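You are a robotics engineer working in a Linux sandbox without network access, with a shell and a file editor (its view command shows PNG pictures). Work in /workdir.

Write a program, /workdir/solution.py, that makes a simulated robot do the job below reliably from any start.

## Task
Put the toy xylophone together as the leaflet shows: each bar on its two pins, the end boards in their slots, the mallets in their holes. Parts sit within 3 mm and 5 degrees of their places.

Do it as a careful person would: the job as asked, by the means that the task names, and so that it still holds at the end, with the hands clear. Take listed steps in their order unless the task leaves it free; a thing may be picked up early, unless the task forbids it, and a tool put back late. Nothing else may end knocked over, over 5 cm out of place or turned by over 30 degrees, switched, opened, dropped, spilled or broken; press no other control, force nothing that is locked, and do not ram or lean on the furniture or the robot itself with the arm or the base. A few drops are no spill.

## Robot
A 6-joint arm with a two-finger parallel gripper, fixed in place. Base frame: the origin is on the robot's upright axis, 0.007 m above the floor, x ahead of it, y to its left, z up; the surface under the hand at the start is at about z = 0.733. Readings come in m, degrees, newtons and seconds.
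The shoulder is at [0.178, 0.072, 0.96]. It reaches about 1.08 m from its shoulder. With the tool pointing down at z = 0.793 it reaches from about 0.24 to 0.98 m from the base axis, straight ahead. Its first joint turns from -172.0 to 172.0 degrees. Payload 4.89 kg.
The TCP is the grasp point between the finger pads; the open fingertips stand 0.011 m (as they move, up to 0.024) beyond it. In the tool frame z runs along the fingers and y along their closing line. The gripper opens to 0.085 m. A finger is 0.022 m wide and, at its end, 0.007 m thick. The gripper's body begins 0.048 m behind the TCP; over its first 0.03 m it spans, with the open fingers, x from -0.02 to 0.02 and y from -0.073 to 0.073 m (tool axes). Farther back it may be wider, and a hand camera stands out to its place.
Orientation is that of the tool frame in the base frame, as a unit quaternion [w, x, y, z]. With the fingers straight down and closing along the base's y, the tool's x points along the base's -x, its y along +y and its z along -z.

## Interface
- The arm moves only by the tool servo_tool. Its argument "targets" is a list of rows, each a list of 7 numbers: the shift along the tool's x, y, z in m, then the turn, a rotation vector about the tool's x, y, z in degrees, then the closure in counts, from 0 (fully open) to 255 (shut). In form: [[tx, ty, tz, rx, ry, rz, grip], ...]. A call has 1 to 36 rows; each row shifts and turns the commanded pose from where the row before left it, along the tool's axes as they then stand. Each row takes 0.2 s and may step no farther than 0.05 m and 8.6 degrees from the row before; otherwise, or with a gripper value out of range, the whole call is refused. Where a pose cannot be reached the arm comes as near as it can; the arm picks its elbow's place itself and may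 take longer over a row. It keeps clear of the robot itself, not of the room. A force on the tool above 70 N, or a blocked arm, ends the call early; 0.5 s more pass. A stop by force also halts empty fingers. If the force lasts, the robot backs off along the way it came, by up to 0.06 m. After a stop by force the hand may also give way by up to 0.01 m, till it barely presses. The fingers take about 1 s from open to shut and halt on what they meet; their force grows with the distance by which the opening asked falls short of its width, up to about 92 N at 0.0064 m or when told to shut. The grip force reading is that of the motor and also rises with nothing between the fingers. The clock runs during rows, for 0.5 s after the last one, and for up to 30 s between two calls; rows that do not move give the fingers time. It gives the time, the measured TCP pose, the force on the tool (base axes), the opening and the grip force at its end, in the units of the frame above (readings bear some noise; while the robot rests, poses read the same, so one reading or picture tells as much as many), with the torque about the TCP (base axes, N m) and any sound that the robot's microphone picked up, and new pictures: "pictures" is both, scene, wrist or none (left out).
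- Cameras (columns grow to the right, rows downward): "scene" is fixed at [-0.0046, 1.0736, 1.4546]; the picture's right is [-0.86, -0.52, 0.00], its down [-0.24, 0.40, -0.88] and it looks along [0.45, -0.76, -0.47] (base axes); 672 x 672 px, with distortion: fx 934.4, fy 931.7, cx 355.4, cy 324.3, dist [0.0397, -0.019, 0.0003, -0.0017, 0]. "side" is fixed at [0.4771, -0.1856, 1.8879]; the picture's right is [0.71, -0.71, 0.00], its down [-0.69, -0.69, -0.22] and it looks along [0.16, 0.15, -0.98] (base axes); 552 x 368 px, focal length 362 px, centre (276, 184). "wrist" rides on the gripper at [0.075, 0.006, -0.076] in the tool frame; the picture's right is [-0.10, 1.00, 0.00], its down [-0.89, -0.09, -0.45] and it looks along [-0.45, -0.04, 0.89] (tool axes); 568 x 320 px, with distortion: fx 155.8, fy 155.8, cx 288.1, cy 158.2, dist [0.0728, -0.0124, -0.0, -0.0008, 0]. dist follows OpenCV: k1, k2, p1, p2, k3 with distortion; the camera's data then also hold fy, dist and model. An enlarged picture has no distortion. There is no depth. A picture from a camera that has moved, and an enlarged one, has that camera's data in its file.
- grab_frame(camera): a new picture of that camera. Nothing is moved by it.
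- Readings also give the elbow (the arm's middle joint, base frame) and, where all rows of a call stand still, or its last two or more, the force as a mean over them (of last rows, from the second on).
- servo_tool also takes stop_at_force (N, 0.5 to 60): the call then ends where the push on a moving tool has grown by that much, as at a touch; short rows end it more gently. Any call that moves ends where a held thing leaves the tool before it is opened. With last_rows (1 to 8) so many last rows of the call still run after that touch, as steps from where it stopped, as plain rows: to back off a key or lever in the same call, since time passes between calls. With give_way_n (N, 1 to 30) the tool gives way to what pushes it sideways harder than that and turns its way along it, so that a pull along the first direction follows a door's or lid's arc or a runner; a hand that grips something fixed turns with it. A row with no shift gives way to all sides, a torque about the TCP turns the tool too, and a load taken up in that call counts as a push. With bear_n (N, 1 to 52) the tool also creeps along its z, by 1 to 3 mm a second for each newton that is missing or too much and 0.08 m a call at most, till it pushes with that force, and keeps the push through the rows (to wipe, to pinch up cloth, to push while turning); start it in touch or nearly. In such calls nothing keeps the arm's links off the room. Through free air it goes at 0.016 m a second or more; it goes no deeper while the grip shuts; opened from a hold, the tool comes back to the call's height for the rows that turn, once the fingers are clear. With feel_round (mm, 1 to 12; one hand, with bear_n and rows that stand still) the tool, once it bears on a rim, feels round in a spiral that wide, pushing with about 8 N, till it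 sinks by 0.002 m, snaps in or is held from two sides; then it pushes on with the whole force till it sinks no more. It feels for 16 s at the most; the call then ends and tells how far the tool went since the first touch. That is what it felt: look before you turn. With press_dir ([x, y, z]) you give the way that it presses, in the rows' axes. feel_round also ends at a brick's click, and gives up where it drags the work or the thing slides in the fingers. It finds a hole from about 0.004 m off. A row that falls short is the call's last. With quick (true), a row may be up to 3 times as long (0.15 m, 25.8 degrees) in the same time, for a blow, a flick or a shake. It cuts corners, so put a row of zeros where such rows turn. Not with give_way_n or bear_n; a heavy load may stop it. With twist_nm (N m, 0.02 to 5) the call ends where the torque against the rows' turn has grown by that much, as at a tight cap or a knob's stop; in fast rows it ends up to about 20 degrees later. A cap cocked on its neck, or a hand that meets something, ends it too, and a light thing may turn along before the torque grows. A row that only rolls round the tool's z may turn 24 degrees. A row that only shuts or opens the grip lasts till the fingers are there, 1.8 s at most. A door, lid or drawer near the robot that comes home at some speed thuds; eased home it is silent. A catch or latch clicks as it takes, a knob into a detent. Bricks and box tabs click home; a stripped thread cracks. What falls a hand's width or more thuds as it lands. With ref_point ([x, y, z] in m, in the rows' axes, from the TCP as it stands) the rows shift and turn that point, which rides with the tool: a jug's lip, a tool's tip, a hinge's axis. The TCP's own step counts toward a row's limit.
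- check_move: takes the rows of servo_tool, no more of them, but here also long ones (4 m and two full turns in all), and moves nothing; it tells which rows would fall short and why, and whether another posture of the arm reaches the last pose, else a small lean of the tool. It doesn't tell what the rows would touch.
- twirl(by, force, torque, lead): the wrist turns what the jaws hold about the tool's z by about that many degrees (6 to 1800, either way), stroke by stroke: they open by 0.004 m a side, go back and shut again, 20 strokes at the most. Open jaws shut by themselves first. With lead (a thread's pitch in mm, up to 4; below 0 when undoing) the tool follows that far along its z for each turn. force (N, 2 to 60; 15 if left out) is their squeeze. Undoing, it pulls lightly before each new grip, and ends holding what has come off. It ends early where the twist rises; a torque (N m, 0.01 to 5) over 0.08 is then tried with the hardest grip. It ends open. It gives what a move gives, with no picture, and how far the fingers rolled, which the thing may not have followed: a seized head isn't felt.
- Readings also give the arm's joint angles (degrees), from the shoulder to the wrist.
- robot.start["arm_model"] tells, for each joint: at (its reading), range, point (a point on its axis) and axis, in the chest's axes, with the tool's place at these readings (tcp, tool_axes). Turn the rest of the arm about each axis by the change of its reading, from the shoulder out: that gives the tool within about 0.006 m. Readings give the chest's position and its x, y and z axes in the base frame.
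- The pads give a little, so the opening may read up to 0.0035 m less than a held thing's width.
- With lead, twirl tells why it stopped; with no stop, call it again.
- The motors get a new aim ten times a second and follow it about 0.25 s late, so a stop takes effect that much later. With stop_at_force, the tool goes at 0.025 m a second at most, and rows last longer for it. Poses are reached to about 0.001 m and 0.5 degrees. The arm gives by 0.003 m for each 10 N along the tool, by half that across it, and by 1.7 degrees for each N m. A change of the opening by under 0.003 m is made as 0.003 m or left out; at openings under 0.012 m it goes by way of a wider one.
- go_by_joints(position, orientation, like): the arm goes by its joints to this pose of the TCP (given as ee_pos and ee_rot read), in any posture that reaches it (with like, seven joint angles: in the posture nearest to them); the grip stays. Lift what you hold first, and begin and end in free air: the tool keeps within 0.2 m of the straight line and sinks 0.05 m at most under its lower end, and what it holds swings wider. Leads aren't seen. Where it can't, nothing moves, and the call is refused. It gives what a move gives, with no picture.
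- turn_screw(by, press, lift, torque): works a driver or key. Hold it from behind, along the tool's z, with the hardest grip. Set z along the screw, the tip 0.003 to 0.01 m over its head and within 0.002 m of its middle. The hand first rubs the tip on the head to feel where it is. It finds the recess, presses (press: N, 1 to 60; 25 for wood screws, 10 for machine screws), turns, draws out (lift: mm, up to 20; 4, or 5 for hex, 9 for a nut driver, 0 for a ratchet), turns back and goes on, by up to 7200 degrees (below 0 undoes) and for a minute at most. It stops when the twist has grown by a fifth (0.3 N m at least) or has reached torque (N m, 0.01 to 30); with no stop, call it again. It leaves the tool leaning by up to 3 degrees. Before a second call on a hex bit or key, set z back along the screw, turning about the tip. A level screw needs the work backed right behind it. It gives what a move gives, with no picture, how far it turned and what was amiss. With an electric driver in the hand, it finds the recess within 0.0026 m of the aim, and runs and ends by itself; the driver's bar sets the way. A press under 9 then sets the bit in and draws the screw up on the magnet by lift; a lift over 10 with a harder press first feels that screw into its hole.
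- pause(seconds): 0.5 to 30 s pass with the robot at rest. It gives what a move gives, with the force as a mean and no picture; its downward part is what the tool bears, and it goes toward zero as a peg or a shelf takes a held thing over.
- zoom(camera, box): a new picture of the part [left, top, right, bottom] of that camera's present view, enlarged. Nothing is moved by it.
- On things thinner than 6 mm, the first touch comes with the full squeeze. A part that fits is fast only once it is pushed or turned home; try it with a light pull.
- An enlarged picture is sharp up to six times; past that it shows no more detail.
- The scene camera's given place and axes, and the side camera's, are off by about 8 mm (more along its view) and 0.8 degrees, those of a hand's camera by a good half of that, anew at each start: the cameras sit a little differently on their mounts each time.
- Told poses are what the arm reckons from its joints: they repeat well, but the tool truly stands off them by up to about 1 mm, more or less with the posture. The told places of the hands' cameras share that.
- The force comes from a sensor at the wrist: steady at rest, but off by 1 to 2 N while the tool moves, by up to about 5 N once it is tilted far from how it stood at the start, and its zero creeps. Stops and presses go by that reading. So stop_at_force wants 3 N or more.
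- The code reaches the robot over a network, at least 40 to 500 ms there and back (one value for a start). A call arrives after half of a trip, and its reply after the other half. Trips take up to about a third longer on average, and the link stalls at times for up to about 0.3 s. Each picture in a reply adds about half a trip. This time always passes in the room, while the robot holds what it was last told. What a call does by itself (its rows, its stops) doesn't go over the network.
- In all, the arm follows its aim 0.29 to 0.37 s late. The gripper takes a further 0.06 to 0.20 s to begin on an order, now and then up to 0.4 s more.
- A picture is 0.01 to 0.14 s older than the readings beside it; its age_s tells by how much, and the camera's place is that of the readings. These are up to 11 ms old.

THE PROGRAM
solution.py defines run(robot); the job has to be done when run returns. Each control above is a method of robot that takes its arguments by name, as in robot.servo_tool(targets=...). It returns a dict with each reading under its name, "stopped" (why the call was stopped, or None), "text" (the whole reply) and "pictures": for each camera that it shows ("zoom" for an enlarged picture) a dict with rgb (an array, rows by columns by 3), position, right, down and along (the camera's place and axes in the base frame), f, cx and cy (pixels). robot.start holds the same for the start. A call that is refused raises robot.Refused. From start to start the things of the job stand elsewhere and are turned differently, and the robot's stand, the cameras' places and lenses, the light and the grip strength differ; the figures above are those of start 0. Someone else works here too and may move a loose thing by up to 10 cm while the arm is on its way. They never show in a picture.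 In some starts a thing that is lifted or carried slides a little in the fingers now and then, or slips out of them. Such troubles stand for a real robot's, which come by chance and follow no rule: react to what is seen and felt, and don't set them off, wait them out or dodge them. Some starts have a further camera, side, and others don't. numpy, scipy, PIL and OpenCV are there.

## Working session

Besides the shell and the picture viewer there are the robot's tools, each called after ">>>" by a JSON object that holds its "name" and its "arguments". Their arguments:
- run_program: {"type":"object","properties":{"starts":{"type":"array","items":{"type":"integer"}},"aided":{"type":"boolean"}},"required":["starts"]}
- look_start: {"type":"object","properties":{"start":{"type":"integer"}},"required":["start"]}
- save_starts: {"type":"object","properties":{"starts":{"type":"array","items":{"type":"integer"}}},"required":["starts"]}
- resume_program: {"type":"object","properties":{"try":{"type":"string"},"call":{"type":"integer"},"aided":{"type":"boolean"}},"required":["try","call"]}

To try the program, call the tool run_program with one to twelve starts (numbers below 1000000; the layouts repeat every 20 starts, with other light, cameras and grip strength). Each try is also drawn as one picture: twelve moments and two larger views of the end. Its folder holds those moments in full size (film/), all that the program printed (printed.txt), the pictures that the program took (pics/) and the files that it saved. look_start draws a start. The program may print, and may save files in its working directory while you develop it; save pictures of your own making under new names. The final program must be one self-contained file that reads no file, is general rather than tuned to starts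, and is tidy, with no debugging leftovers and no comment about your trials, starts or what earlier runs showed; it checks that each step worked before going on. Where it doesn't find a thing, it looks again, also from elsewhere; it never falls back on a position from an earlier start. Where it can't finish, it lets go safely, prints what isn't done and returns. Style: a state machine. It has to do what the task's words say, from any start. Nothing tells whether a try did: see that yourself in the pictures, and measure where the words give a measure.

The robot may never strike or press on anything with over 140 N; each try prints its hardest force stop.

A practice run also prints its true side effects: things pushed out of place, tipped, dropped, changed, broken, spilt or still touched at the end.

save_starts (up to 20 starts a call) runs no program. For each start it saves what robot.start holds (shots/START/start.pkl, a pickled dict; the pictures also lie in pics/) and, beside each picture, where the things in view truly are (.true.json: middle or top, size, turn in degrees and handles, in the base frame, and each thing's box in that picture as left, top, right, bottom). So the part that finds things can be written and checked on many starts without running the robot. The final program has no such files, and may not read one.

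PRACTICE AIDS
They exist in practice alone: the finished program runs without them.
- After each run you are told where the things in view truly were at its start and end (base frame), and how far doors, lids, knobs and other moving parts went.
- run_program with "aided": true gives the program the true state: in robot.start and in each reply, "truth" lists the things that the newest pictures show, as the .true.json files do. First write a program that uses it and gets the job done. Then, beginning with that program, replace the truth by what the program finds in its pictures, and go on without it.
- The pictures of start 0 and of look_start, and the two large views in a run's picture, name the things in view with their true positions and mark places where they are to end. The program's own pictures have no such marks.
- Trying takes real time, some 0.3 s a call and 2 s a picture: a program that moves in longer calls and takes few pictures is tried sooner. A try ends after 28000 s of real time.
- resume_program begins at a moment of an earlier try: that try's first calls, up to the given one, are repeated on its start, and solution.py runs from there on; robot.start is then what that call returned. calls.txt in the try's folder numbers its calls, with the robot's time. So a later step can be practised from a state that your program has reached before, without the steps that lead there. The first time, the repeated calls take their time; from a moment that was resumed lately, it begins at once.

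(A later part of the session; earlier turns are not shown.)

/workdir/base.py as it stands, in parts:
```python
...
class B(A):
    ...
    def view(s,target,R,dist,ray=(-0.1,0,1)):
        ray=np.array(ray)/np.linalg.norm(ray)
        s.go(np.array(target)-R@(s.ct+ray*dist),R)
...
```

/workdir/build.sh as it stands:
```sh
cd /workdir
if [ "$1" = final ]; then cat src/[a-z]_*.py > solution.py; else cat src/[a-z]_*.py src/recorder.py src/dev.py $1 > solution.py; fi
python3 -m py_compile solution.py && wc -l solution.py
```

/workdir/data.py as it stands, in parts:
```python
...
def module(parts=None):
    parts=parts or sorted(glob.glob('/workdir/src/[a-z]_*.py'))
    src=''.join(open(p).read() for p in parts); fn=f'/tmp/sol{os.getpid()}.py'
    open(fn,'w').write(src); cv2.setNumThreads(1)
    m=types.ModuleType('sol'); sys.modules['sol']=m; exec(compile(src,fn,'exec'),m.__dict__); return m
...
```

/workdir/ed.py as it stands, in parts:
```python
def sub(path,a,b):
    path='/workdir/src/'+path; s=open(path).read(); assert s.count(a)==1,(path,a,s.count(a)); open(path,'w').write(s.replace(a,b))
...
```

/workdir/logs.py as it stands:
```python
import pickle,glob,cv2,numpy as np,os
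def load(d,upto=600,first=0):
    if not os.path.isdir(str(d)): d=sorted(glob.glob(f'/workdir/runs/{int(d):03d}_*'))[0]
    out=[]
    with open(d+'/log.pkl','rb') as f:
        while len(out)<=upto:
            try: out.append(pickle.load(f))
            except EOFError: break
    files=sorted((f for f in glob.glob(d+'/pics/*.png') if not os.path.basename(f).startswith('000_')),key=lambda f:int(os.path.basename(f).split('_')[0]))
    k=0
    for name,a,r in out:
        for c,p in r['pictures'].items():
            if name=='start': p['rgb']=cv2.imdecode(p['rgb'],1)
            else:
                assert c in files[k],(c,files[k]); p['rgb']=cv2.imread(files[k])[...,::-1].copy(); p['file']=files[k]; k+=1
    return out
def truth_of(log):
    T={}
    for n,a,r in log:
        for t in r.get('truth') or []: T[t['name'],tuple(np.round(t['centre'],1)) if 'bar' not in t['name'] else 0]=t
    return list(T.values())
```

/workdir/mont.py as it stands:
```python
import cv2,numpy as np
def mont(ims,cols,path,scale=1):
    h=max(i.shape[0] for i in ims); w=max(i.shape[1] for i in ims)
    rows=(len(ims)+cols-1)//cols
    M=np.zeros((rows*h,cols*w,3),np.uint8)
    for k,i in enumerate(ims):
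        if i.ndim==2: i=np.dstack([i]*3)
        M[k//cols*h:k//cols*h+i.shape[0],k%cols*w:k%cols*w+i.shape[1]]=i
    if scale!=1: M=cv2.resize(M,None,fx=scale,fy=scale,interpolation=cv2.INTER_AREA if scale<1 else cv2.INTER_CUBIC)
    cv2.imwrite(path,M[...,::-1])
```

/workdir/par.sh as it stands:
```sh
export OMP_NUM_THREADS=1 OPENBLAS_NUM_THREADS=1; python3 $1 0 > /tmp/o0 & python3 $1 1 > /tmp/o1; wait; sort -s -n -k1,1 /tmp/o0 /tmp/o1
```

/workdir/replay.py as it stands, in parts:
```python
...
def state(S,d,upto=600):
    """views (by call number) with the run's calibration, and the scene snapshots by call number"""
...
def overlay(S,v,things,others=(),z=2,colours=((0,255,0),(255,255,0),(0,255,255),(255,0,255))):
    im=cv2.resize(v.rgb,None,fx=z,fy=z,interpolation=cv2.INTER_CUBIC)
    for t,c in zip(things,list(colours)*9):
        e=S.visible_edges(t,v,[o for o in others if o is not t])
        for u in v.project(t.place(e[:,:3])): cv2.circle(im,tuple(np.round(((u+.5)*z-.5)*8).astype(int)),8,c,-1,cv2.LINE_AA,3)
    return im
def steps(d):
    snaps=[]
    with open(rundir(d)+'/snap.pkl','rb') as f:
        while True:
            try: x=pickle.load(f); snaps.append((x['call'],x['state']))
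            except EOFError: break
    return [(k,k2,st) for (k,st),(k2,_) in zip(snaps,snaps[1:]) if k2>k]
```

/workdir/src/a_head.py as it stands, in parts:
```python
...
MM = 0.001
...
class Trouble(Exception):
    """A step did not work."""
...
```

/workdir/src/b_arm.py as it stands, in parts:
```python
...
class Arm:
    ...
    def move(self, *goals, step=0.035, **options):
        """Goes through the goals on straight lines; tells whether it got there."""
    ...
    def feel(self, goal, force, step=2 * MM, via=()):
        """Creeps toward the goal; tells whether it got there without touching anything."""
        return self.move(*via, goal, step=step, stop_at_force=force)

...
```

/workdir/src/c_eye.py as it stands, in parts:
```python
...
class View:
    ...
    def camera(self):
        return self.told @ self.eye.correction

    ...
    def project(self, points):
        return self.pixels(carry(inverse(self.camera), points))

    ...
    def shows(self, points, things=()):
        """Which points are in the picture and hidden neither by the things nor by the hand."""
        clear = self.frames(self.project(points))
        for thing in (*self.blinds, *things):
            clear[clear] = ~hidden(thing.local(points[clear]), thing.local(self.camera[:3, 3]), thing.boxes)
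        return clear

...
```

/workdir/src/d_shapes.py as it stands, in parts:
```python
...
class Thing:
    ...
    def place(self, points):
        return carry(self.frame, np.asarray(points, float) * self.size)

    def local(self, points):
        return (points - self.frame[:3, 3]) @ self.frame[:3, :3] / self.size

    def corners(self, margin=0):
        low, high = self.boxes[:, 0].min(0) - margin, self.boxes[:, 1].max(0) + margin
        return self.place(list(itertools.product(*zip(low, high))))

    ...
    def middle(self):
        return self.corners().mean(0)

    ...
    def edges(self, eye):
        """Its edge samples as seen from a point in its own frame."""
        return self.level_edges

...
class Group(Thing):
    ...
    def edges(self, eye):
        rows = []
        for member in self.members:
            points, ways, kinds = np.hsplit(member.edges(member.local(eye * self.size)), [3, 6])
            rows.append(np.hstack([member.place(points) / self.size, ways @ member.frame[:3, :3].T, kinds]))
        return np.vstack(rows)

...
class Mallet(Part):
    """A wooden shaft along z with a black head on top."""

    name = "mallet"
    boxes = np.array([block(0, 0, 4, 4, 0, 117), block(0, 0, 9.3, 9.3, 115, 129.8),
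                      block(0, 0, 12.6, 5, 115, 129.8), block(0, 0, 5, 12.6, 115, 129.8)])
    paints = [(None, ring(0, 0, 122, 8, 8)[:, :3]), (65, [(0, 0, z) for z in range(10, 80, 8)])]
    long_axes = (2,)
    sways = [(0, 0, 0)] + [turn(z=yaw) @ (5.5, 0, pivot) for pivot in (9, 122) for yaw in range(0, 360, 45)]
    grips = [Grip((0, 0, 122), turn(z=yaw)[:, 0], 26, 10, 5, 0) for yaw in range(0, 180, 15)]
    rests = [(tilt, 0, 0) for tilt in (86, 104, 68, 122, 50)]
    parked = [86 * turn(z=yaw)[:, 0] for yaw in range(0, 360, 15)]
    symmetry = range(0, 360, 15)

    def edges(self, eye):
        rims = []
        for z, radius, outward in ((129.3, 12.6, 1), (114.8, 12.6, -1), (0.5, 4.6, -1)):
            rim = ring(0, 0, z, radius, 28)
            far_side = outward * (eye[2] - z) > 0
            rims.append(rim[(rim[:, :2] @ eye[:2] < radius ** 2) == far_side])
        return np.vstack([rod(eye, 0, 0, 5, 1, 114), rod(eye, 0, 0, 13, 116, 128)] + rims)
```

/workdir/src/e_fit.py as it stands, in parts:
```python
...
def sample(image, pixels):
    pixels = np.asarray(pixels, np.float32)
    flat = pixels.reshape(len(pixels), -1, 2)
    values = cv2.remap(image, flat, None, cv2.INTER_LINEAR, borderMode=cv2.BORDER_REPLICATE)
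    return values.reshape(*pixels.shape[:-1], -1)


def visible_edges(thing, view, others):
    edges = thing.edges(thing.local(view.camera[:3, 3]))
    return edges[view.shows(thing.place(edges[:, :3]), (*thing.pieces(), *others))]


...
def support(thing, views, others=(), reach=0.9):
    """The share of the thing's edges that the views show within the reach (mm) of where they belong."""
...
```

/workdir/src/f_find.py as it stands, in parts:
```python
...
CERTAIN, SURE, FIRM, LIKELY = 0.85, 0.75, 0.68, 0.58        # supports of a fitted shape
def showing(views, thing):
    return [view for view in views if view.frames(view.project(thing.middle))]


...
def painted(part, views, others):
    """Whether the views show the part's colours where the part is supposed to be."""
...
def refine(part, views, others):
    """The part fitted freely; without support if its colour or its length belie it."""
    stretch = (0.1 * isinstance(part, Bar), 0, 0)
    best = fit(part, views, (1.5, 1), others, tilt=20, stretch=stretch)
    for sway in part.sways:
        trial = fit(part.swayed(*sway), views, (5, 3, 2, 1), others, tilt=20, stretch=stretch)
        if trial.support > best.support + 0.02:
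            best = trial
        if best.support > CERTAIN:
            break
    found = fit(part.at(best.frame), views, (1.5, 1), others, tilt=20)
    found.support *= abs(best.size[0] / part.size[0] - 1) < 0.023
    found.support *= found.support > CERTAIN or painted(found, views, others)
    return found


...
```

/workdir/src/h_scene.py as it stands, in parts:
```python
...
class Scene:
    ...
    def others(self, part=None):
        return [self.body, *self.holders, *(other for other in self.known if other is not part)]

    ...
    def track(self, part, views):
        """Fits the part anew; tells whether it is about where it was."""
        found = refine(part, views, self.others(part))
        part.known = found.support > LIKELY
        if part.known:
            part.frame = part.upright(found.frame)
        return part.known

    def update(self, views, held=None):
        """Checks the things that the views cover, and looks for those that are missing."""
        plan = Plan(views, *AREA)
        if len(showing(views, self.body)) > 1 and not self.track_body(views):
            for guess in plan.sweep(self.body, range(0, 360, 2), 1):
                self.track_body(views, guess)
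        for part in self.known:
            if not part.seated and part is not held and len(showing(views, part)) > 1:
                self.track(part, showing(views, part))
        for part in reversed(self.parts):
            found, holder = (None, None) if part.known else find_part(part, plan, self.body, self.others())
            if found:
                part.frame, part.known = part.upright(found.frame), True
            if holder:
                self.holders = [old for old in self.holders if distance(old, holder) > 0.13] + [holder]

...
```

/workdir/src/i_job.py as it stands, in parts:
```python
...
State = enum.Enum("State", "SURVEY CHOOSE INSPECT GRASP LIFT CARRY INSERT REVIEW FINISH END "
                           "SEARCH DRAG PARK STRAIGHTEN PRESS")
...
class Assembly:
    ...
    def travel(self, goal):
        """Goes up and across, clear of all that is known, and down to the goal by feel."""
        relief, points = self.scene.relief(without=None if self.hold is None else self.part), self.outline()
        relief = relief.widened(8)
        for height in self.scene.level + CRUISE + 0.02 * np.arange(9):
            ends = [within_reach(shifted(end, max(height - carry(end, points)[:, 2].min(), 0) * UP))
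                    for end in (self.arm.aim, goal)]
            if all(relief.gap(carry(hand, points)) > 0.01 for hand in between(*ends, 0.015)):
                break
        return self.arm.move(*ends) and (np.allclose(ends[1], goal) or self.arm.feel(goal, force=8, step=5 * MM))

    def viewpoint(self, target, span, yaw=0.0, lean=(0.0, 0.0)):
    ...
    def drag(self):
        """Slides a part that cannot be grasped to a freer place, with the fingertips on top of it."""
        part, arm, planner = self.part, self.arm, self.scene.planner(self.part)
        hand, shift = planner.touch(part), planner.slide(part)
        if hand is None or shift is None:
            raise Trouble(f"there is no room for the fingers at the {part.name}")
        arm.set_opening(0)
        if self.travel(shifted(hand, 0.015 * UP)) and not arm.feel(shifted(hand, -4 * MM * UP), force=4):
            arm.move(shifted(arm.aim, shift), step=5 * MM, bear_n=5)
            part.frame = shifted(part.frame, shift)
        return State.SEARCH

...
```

```bash
cd /workdir && python3 an.py '017_*' 500; tail -22 runs/017_start6/dev.txt | cut -c1-200; head -16 runs/017_start6/dev.txt; cat ov.py data.py
```

```text
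017_start2  327 t=698 real=922
   call 1  | find mallet 0.73 [ 691.4 -271.9  823.5] tilt 0
   red bar call 61 INSP,GRA,LIF,CAR,SEA,INSP,GRA,LIF,CAR,INSE,INSP | track teal F s0.61 m393.6/39.7; find teal bar 0.78 [560.6 420.6 756.8] tilt 18; find red bar 0.90 [712.1  94.2 758.4] tilt 8
   orange bar call 116 INSP,GRA,LIF,CAR,SEA,INSP | track yellow F s0.86 m351.0/29.0; find yellow bar 0.86 [658.6 416.7 759.1] tilt 3; find orange bar 0.87 [553.4 119.8 823.6] tilt 4
   end board call 148 INSP,GRA,LIF,CAR,SEA,INSP,GRA,LIF,CAR,INSE,INSP | find end board 0.89 [655.  247.5 807.1] tilt 0
   mallet call 227 INSP,GRA,LIF,CAR,SEA,INSP,GRA,LIF,CAR,INSE,INSP | find mallet 0.85 [658.3 321.1 822.6] tilt 2
   mallet call 282 INSP,GRA,LIF,CAR,INSE,INSP,GRA,STR,INSP | track mallet  s0.95 m2.8/1.0
017_start5  328 t=648 real=799
   red bar call 61 INSP,GRA,LIF,CAR,SEA,INSP,GRA,LIF,CAR,INSE,INSP | find red bar 0.92 [689.7 199.3 763.9] tilt 3
   orange bar call 119 INSP,GRA,LIF,CAR,SEA,INSP | find orange bar 0.89 [706.8  83.1 823.7] tilt 2
   end board call 156 INSP,GRA,LIF,CAR,SEA,INSP,GRA,LIF,CAR,INSE,INSP | find end board 0.96 [830.3 236.4 808.7] tilt 1
   mallet call 235 INSP,GRA,LIF,CAR,SEA,INSP,GRA,LIF,CAR,INSE,INSP | find mallet 0.82 [ 806.8 -171.9  823.4] tilt 1
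   mallet call 287 INSP,GRA,LIF,CAR,INSE,INSP,GRA,STR,INSP | track mallet  s0.96 m4.8/2.2
017_start6  383 t=757 real=924
   red bar call 61 INSP,GRA,LIF,CAR,SEA,INSP,GRA,LIF,CAR,PAR,INSP,SEA,INSP,GRA,LIF,CAR,SEA,INSP,GRA,LIF,CAR,INSE,INSP | find red bar 0.99 [ 613.6 -142.5  839.8] tilt 90; touch4@2; track red F s0.26 m244.7/34.1; find red bar 0.98 [ 449.7 -121.8  755.2] tilt 0; SEND False stopped in row 5: the held thing left the tool; the commanded pose is now the; find red bar 0.96 [ 449.1 -121.9  755.1] tilt 2
   orange bar call 243 INSP,GRA,LIF,CAR,SEA,INSP,GRA,LIF,CAR,INSE,INSP | track mallet F s0.80 m120.0/0.2; find mallet 0.92 [548.6 -38.6 770.9] tilt 99; find orange bar 1.00 [624.1 -16.5 844.6] tilt 13; track orange  s0.99 m14.0/13.6
   end board call 297 INSP,GRA,LIF,CAR,SEA,INSP,GRA,LIF,CAR,INSE,INSP | find end board 0.94 [713.8 114.2 816. ] tilt 0
   mallet call 378 INSP,GRA,DRA,FIN | 
017_start8  311 t=605 real=728
   red bar call 61 INSP,GRA,LIF,CAR,SEA,INSP,GRA,LIF,CAR,INSE,INSP | find red bar 0.98 [801.9  31.  792.7] tilt 32
   orange bar call 121 INSP,GRA,LIF,CAR,SEA,INSP | track mallet  s0.74 m193.0/1.9; find orange bar 0.88 [709.4  87.4 820.6] tilt 2
   end board call 152 INSP,GRA,LIF,CAR,SEA,INSP,GRA,LIF,CAR,INSE,INSP | find end board 0.93 [834.1 276.3 806.2] tilt 0
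   mallet call 231 INSP,GRA,LIF,CAR,SEA,INSP,GRA,LIF,CAR,INSE,INSP | find mallet 0.85 [842.  210.2 820.5] tilt 0
017_start11  377 t=769 real=910
   red bar call 61 INSP,GRA,LIF,CAR,SEA,INSP,GRA,LIF,CAR,INSE,INSP | find red bar 0.91 [ 739.7 -346.7  765.7] tilt 2; hold [ 0. -0. -0.] 6deg [0.97, 0.97]
   orange bar call 115 INSP,GRA,LIF,CAR,SEA,INSP | find orange bar 0.89 [668.1  98.  828.7] tilt 3
   end board call 147 INSP,GRA,LIF,CAR,SEA,INSP,GRA,LIF,CAR,INSE,INSP | find end board 0.91 [763.1 263.5 812.4] tilt 0
   mallet call 228 INSP,GRA,LIF,CAR,SEA,INSP,SEA,INSP,GRA,LIF,CAR,INSE,INSP | find mallet 0.88 [694.4  30.7 821.7] tilt 90; track mallet F s0.80 m188.4/89.9; find mallet 0.87 [ 800.7 -162.1  828.1] tilt 1
   mallet call 330 INSP,GRA,LIF,CAR,INSE,INSP,GRA,STR,INSP | track mallet  s0.98 m12.0/5.9
017_start15  325 t=618 real=758
   red bar call 61 INSP,GRA,LIF,CAR,SEA,INSP,GRA,LIF,CAR,INSE,INSP | find red bar 0.85 [836.8 -37.4 756.9] tilt 0
   orange bar call 114 INSP,GRA,LIF,CAR,SEA,INSP | find orange bar 0.95 [712.2  64.8 818.3] tilt 3
   end board call 149 INSP,GRA,LIF,CAR,SEA,INSP,GRA,LIF,CAR,INSE,INSP | find end board 0.99 [791.9 228.7 802. ] tilt 0
   mallet call 225 INSP,GRA,LIF,CAR,SEA,INSP,GRA,LIF,CAR,INSE,INSP,GRA,STR,INSP | find mallet 0.85 [ 780.3 -341.8  817.3] tilt 1; track mallet  s0.98 m2.9/1.3
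== INSPECT end board call 373 t=743 real=900
  body True [ 0.3 -0.1  0. ] [0. 0. 0.] sup 0.90
  track end board True [ 0.  -0.4  0.3] [-0.   0.1  0.1] sup 1.00 misfit 0.4 0.1 tilt 0.1
== CHOOSE end board call 378 t=750 real=908
== INSPECT mallet call 378 t=750 real=908
  track mallet True [-0.6 -4.  -0.1] [-6.6  0.  -9.4] sup 0.86 misfit 292.7 87.6 tilt 87.6
== GRASP mallet call 383 t=757 real=915
  grasp None
== DRAG mallet call 383 t=757 real=916
  grasp None
  grasp None
  grasp None
  grasp None
  grasp None
  grasp None
  grasp None
  grasp c13.2 (0, 0, 122) ang[-70.1  21.8  41.7] op6
  grasp c6.3 (0, 0, 122) ang[-77.2   6.5  37.6] op6
  grasp c10.0 (0, 0, 122) ang[-71.5  18.5  40.8] op6
  grasp None
  grasp None
== FINISH mallet call 383 t=757 real=924
== SURVEY  call 1 t=0 real=1
  body True [-0.  0.  0.] [0. 0. 0.] sup 0.93
  find mallet 0.84 [695.7 186.4 833.5] tilt 0
  find mallet 0.87 [ 740.1 -325.6  833.1] tilt 0
  find end board 0.94 [713.6 113.8 816.2] tilt 0
  find end board 0.94 [ 762.9 -397.1  815.9] tilt 0
  find pink bar 0.97 [ 549.2 -438.1  764.3] tilt 11
  find purple bar 0.91 [691.7 266.6 765.1] tilt 0
  find blue bar 0.99 [ 743.5 -481.   765. ] tilt 3
  find teal bar 1.00 [933.9  76.9 754.9] tilt 2
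  find green bar 0.94 [ 620.5 -312.5  765.1] tilt 1
  find yellow bar 0.95 [568.5 184.2 765.4] tilt 0
  find orange bar 0.92 [567.5 101.5 765.3] tilt 1
  find red bar 0.98 [ 600.4 -515.4  765. ] tilt 2
  camera True 0.85 [ 2.6 -3.   9.5] [-0.4  1.   0.5]
== CHOOSE  call 61 t=110 real=208
# ov.py RUN call[:part] ... overlays of the snapshot after the call
from replay import *
S=module()
L,V,sc=state(S,sys.argv[1]); ims=[]
snaps=[]
with open(rundir(sys.argv[1])+'/snap.pkl','rb') as f:
    while True:
        try: snaps.append(pickle.load(f)['call'])
        except EOFError: break
for a in sys.argv[2:]:
    k,*p=a.split(':'); k=int(k); nxt=min([c for c in snaps if c>k]+[max(snaps)]); s=sc(nxt)
    part=(s.body if p[0]=='b' else s.parts[int(p[0])]) if p else s.part
    for c in V:
        if k<c<=nxt:
            im=overlay(S,V[c],[part],s.others(part),z=1 if V[c].eye.name=='wrist' else 0.75)
            cv2.putText(im,str(c),(3,14),0,.5,(255,255,255)); ims.append(im)
mont(ims,3,'v/a.png')
import glob,types,numpy as np,cv2,sys,pickle,time,os
from logs import *
from mont import mont
np.set_printoptions(suppress=True,linewidth=200)
def module(parts=None):
    parts=parts or sorted(glob.glob('/workdir/src/[a-z]_*.py'))
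    src=''.join(open(p).read() for p in parts); fn=f'/tmp/sol{os.getpid()}.py'
    open(fn,'w').write(src); cv2.setNumThreads(1)
    m=types.ModuleType('sol'); sys.modules['sol']=m; exec(compile(src,fn,'exec'),m.__dict__); return m
RUNS=sorted(glob.glob('/workdir/runs/00[67]_*'),key=lambda d:int(d.split('start')[1])%20)
class Fake:
    def __init__(s,L): s.start=L[0][2]; s.L=L
    def grab_frame(s,camera):
        for n,a,r in s.L:
            if n=='grab_frame' and a['camera']==camera: return r
        return s.start
def views_of(S,L):
    arm=S.Arm(Fake(L)); eyes={c:S.Eye(arm,c) for c in ('wrist','scene')}; V=[]
    for k,(n,a,r) in enumerate(L):
        if 'ee_pos' in r: arm.reading=r
        if n=='zoom': V.append(S.View(eyes[a['camera']],r['pictures']['zoom'])); V[-1].call=k
    return eyes,V
def case(S,i):
    L=load(RUNS[i]); eyes,V=views_of(S,L)
    return eyes['wrist'],V,truth_of(L)
```

```bash
cd /workdir && python3 ov.py 017_start6 378 && cp v/a.png v/b.png && cat > t37.py <<'EOF'
from replay import *
S=module(); ims=[]
for run,after,idx in (('017_start6',243,10),('017_start2',116,2),('017_start11',228,10)):
    L,V,sc=state(S,run,300)
    k,k2,_=[x for x in steps(run) if x[2]=='SEARCH' and x[0]>after][0]
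    s=sc(k); p=s.parts[idx]; vs=[V[c] for c in V if k<c<=k2]
    for q in (p,sc(k2).parts[idx]):
        w=S.showing(vs,q); o=s.others(p)
        f=S.refine(q,w,o); print(run,len(w),f.support,S.support(f,w,o),S.painted(f,w,o),[(len(S.visible_edges(f,v,o)),len(f.edges(f.local(v.camera[:3,3])))) for v in w])
        for hue,pts in f.paints:
            P=f.place(pts)
            for v in w: print('   ',hue,np.round(S.sample(v.lab,v.project(P))[v.shows(P,o)]).astype(int).tolist()[:8])
        for v in w[:3]:
            im=overlay(S,v,[f],o,z=2); c=v.project(f.middle)*2
            ims.append(cv2.getRectSubPix(im,(300,260),tuple(map(float,c))))
mont(ims,4,'v/a.png')
EOF
python3 t37.py
```

```text
017_start6 2 0.0 0.8039520978927612 False [(57, 104), (40, 104)]
    None [[9, 2, -3], [10, 2, -2], [12, 1, -1]]
    None []
    65 [[26, 4, 13], [28, 5, 14], [30, 5, 14], [31, 5, 14], [32, 5, 15], [34, 5, 15], [35, 5, 15]]
    65 [[24, 4, 12], [27, 5, 12], [28, 4, 12], [30, 4, 13], [31, 4, 13], [31, 4, 13], [31, 5, 13]]
017_start6 4 0.9358974099159241 0.9358974099159241 False [(21, 104), (20, 104), (17, 104), (20, 104)]
    None []
    None []
    None []
    None []
    65 []
    65 []
    65 []
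    65 []
017_start2 3 0.0 0.8604651093482971 True [(100, 160), (160, 160), (128, 128)]
    85 [[37, 6, 41], [37, 7, 39], [36, 6, 40], [36, 6, 40], [36, 6, 40], [36, 6, 39], [35, 6, 39]]
    85 [[41, 8, 43], [41, 7, 42], [40, 7, 44], [40, 7, 44], [39, 7, 44], [40, 7, 43], [39, 6, 43], [39, 6, 43]]
    85 [[39, 7, 41], [38, 7, 40], [38, 7, 41], [38, 7, 41], [38, 6, 41], [38, 6, 41], [36, 6, 40], [36, 6, 40]]
017_start2 3 0.8604651093482971 0.8604651093482971 True [(100, 160), (160, 160), (160, 160)]
    85 [[37, 6, 41], [37, 7, 40], [36, 6, 40], [36, 6, 40], [36, 6, 40], [35, 6, 39], [35, 6, 39]]
    85 [[41, 8, 44], [41, 7, 43], [40, 7, 44], [40, 7, 44], [39, 7, 44], [40, 7, 43], [39, 6, 43], [39, 6, 43]]
    85 [[39, 7, 41], [38, 7, 40], [38, 7, 41], [38, 7, 41], [38, 6, 41], [38, 6, 41], [36, 6, 40], [36, 6, 40]]
017_start11 4 0.0 0.4263993501663208 False [(93, 103), (91, 104), (36, 102), (91, 104)]
    None [[13, 0, 1], [14, 0, 6], [83, -3, 22], [89, -4, 25], [90, -3, 25], [70, -2, 19], [16, 0, 2], [16, 0, 1]]
    None [[15, 0, 2], [12, 0, 2], [10, 1, 1], [32, -1, 10], [79, -3, 21], [82, -3, 22], [69, -3, 18], [19, 0, 4]]
    None [[11, 0, 2], [8, 1, 3], [8, 0, 2], [9, 1, 1], [12, 1, 1], [15, 0, 2], [17, 0, 2], [15, 0, 2]]
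    None [[44, -2, 14], [74, -3, 22], [77, -3, 22], [68, -3, 21], [32, -1, 12], [11, 1, 2], [12, 1, 1], [11, 0, 1]]
    65 [[43, 9, 26], [43, 8, 26], [43, 8, 26], [43, 8, 26], [42, 7, 25], [42, 7, 25], [42, 7, 24], [39, 6, 22]]
    65 [[31, 7, 20], [31, 7, 20], [32, 6, 19], [31, 5, 19], [30, 5, 18], [30, 5, 18], [29, 5, 17], [18, 4, 11]]
    65 [[14, 0, 2], [14, 0, 1], [14, 0, 1], [14, 0, 1], [14, 0, 1], [14, 0, 1], [13, 0, 1], [13, 0, 1]]
    65 [[56, 9, 33], [54, 9, 32], [54, 9, 32], [54, 9, 32], [53, 8, 31], [52, 9, 30], [50, 7, 28], [21, 3, 12]]
017_start11 3 0.8655502200126648 0.8655502200126648 False [(65, 104), (50, 104), (68, 104)]
    None []
    None []
    None []
    65 [[21, 33, 20], [30, 36, 25], [33, 41, 24], [31, 39, 22], [30, 38, 26], [30, 41, 24], [27, 36, 20]]
    65 [[14, 27, 14], [24, 32, 21], [28, 37, 22], [26, 34, 20], [24, 34, 21], [26, 38, 22], [23, 33, 19]]
    65 [[17, 29, 18], [27, 36, 23], [28, 38, 22], [25, 34, 19], [26, 37, 24], [26, 38, 23], [22, 34, 19]]
```

View /workdir/v/b.png

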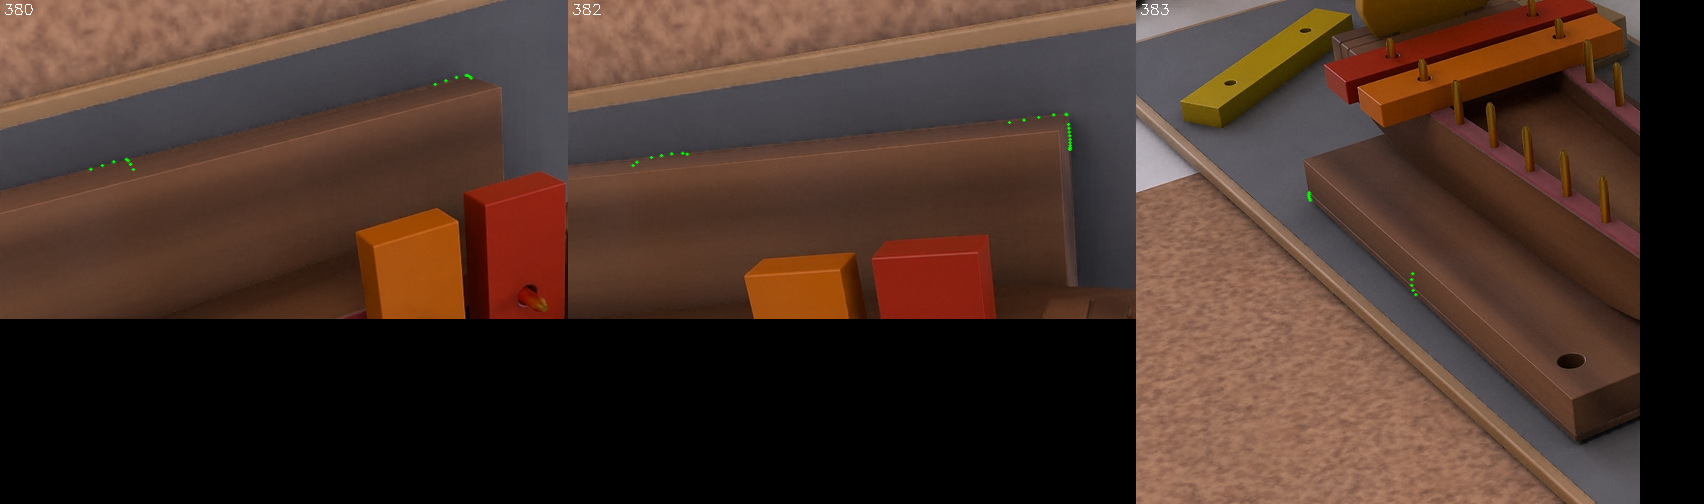

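View /workdir/v/a.png

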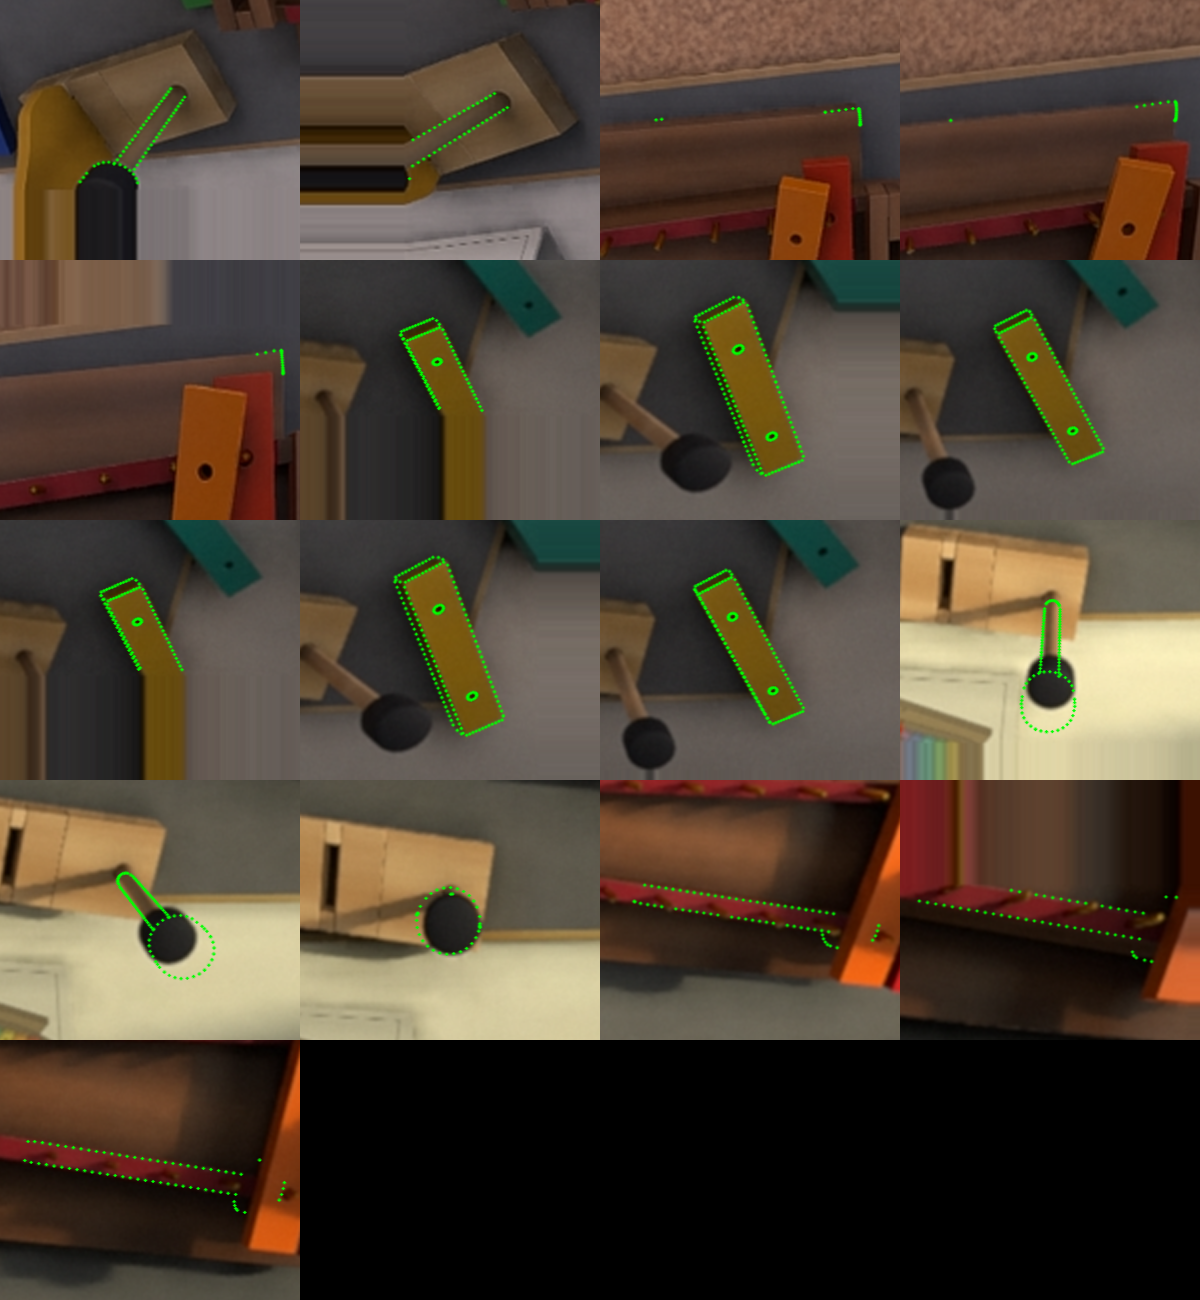

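```bash
cd /workdir && cat > /tmp/e.py <<'EOF'
from ed import *
sub('f_find.py','''    found.support *= abs(best.size[0] / part.size[0] - 1) < 0.023
    found.support *= found.support > CERTAIN or painted(found, views, others)
''','''    found.support *= abs(best.size[0] / part.size[0] - 1) < 0.023 and painted(found, views, others)
''')
sub('d_shapes.py','(65, [(0, 0, z)','(74, [(0, 0, z)')
sub('h_scene.py','''            if not part.seated and part is not held and len(showing(views, part)) > 1:
                self.track(part, showing(views, part))
''','''            whole = [view for view in views if view.shows(part.corners()).all()]
            loose = not part.seated and part is not held
            if loose and len(whole) > 1 and support(part, whole, self.others(part), reach=1.5) < SURE:
                self.track(part, whole)
''')
sub('i_job.py','''        if hand is None or shift is None:
            raise Trouble(f"there is no room for the fingers at the {part.name}")
''','''        if hand is None or shift is None:
            if self.tries[State.DRAG] > 2:
                raise Trouble(f"there is no room for the fingers at the {part.name}")
            part.known = False
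            return State.SEARCH
''')
sub('i_job.py','''        return self.arm.move(*ends) and (np.allclose(ends[1], goal) or self.arm.feel(goal, force=8, step=5 * MM))
''','''        if not self.arm.move(*ends):
            return False
        return np.allclose(ends[1], goal) or self.arm.feel(goal, force=8, step=5 * MM)
''')
EOF
PYTHONPATH=. python3 /tmp/e.py && bash build.sh && cat > t38.py <<'EOF'
# replays every SEARCH of a batch offline and compares with the truth
from replay import *
S=module()
for run in sorted(glob.glob('runs/017_*'))[int(sys.argv[1])::2]:
    L,V,sc=state(S,run,400)
    for k,k2,_ in [x for x in steps(run) if x[2]=='SEARCH']:
        s=sc(k); vs=[V[c] for c in V if k<c<=k2]; before=[p.frame for p in s.parts]; t0=time.time()
        T=[t for c in V if k<c<=k2 for t in L[c][2]['truth']]
        s.update(vs); o=[]
        for p,f in zip(s.parts,before):
            if not p.known: o.append('MISS '+p.name)
            elif p.frame is not f and not p.seated: o.append('%s %.1f'%(p.name,1e3*min([np.linalg.norm(p.middle-t['centre']) for t in T if p.name.split()[0]+' ' in t['name']+' ']+[9])))
        print(run.split('start')[1],k,s.part.name,len(vs),o,'%.0fs'%(time.time()-t0),flush=True)
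EOF
timeout 570 bash par.sh t38.py
```

```text
1657 solution.py
2 81 red bar 4 ['red bar 1.1', 'yellow bar 1.6'] 1s
2 133 orange bar 4 ['orange bar 0.8', 'teal bar 1.2'] 0s
2 164 end board 4 ['end board 0.6'] 1s
2 244 mallet 4 ['mallet 2.5'] 1s
5 80 red bar 4 ['red bar 0.5'] 1s
5 141 orange bar 4 ['orange bar 0.4'] 0s
5 171 end board 4 ['end board 0.9'] 1s
5 250 mallet 4 ['mallet 2.0'] 2s
6 78 red bar 4 ['red bar 0.8', 'orange bar 2.9'] 12s
6 112 red bar 22 ['red bar 9000.0', 'purple bar 9000.0', 'mallet 9000.0'] 2s
6 170 red bar 22 ['red bar 0.2'] 2s
6 262 orange bar 4 ['orange bar 0.7'] 0s
6 314 end board 4 ['end board 0.3'] 1s
8 81 red bar 4 ['red bar 0.4', 'orange bar 4.4', 'yellow bar 1.3', 'pink bar 2.3'] 5s
8 137 orange bar 4 ['orange bar 0.8'] 0s
8 169 end board 4 ['end board 1.6'] 1s
8 249 mallet 4 ['mallet 1.5'] 2s
11 79 red bar 4 ['red bar 0.5'] 1s
11 132 orange bar 4 ['orange bar 1.2'] 0s
11 165 end board 4 ['end board 0.6'] 1s
11 244 mallet 4 ['mallet 2.6'] 67s
11 259 mallet 22 ['mallet 1.2'] 3s
15 77 red bar 4 ['red bar 2.3'] 1s
15 134 orange bar 4 ['orange bar 1.6'] 0s
15 164 end board 4 ['end board 2.3'] 1s
15 241 mallet 4 ['mallet 2.8'] 2s
```

```bash
cd /workdir && python3 - <<'EOF'
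from replay import *
S=module(); run='017_start6'
L,V,sc=state(S,run,170)
k,k2,_=[x for x in steps(run) if x[0]==112][0]
s=sc(k); s.update([V[c] for c in V if k<c<=k2])
print([len(L[c][2]['truth']) for c in V if k<c<=k2])
for i in (0,6,10,11): print(s.parts[i].name,s.parts[i].middle.round(4))
EOF
```

```text
[0, 0, 0, 0, 0, 0, 0, 0, 0, 0, 0, 0, 0, 0, 0, 0, 0, 0, 0, 0, 0, 0]
red bar [ 0.4497 -0.1218  0.7552]
purple bar [0.6919 0.2665 0.7652]
mallet [ 0.7403 -0.3256  0.8327]
mallet [0.6958 0.1863 0.8331]
```

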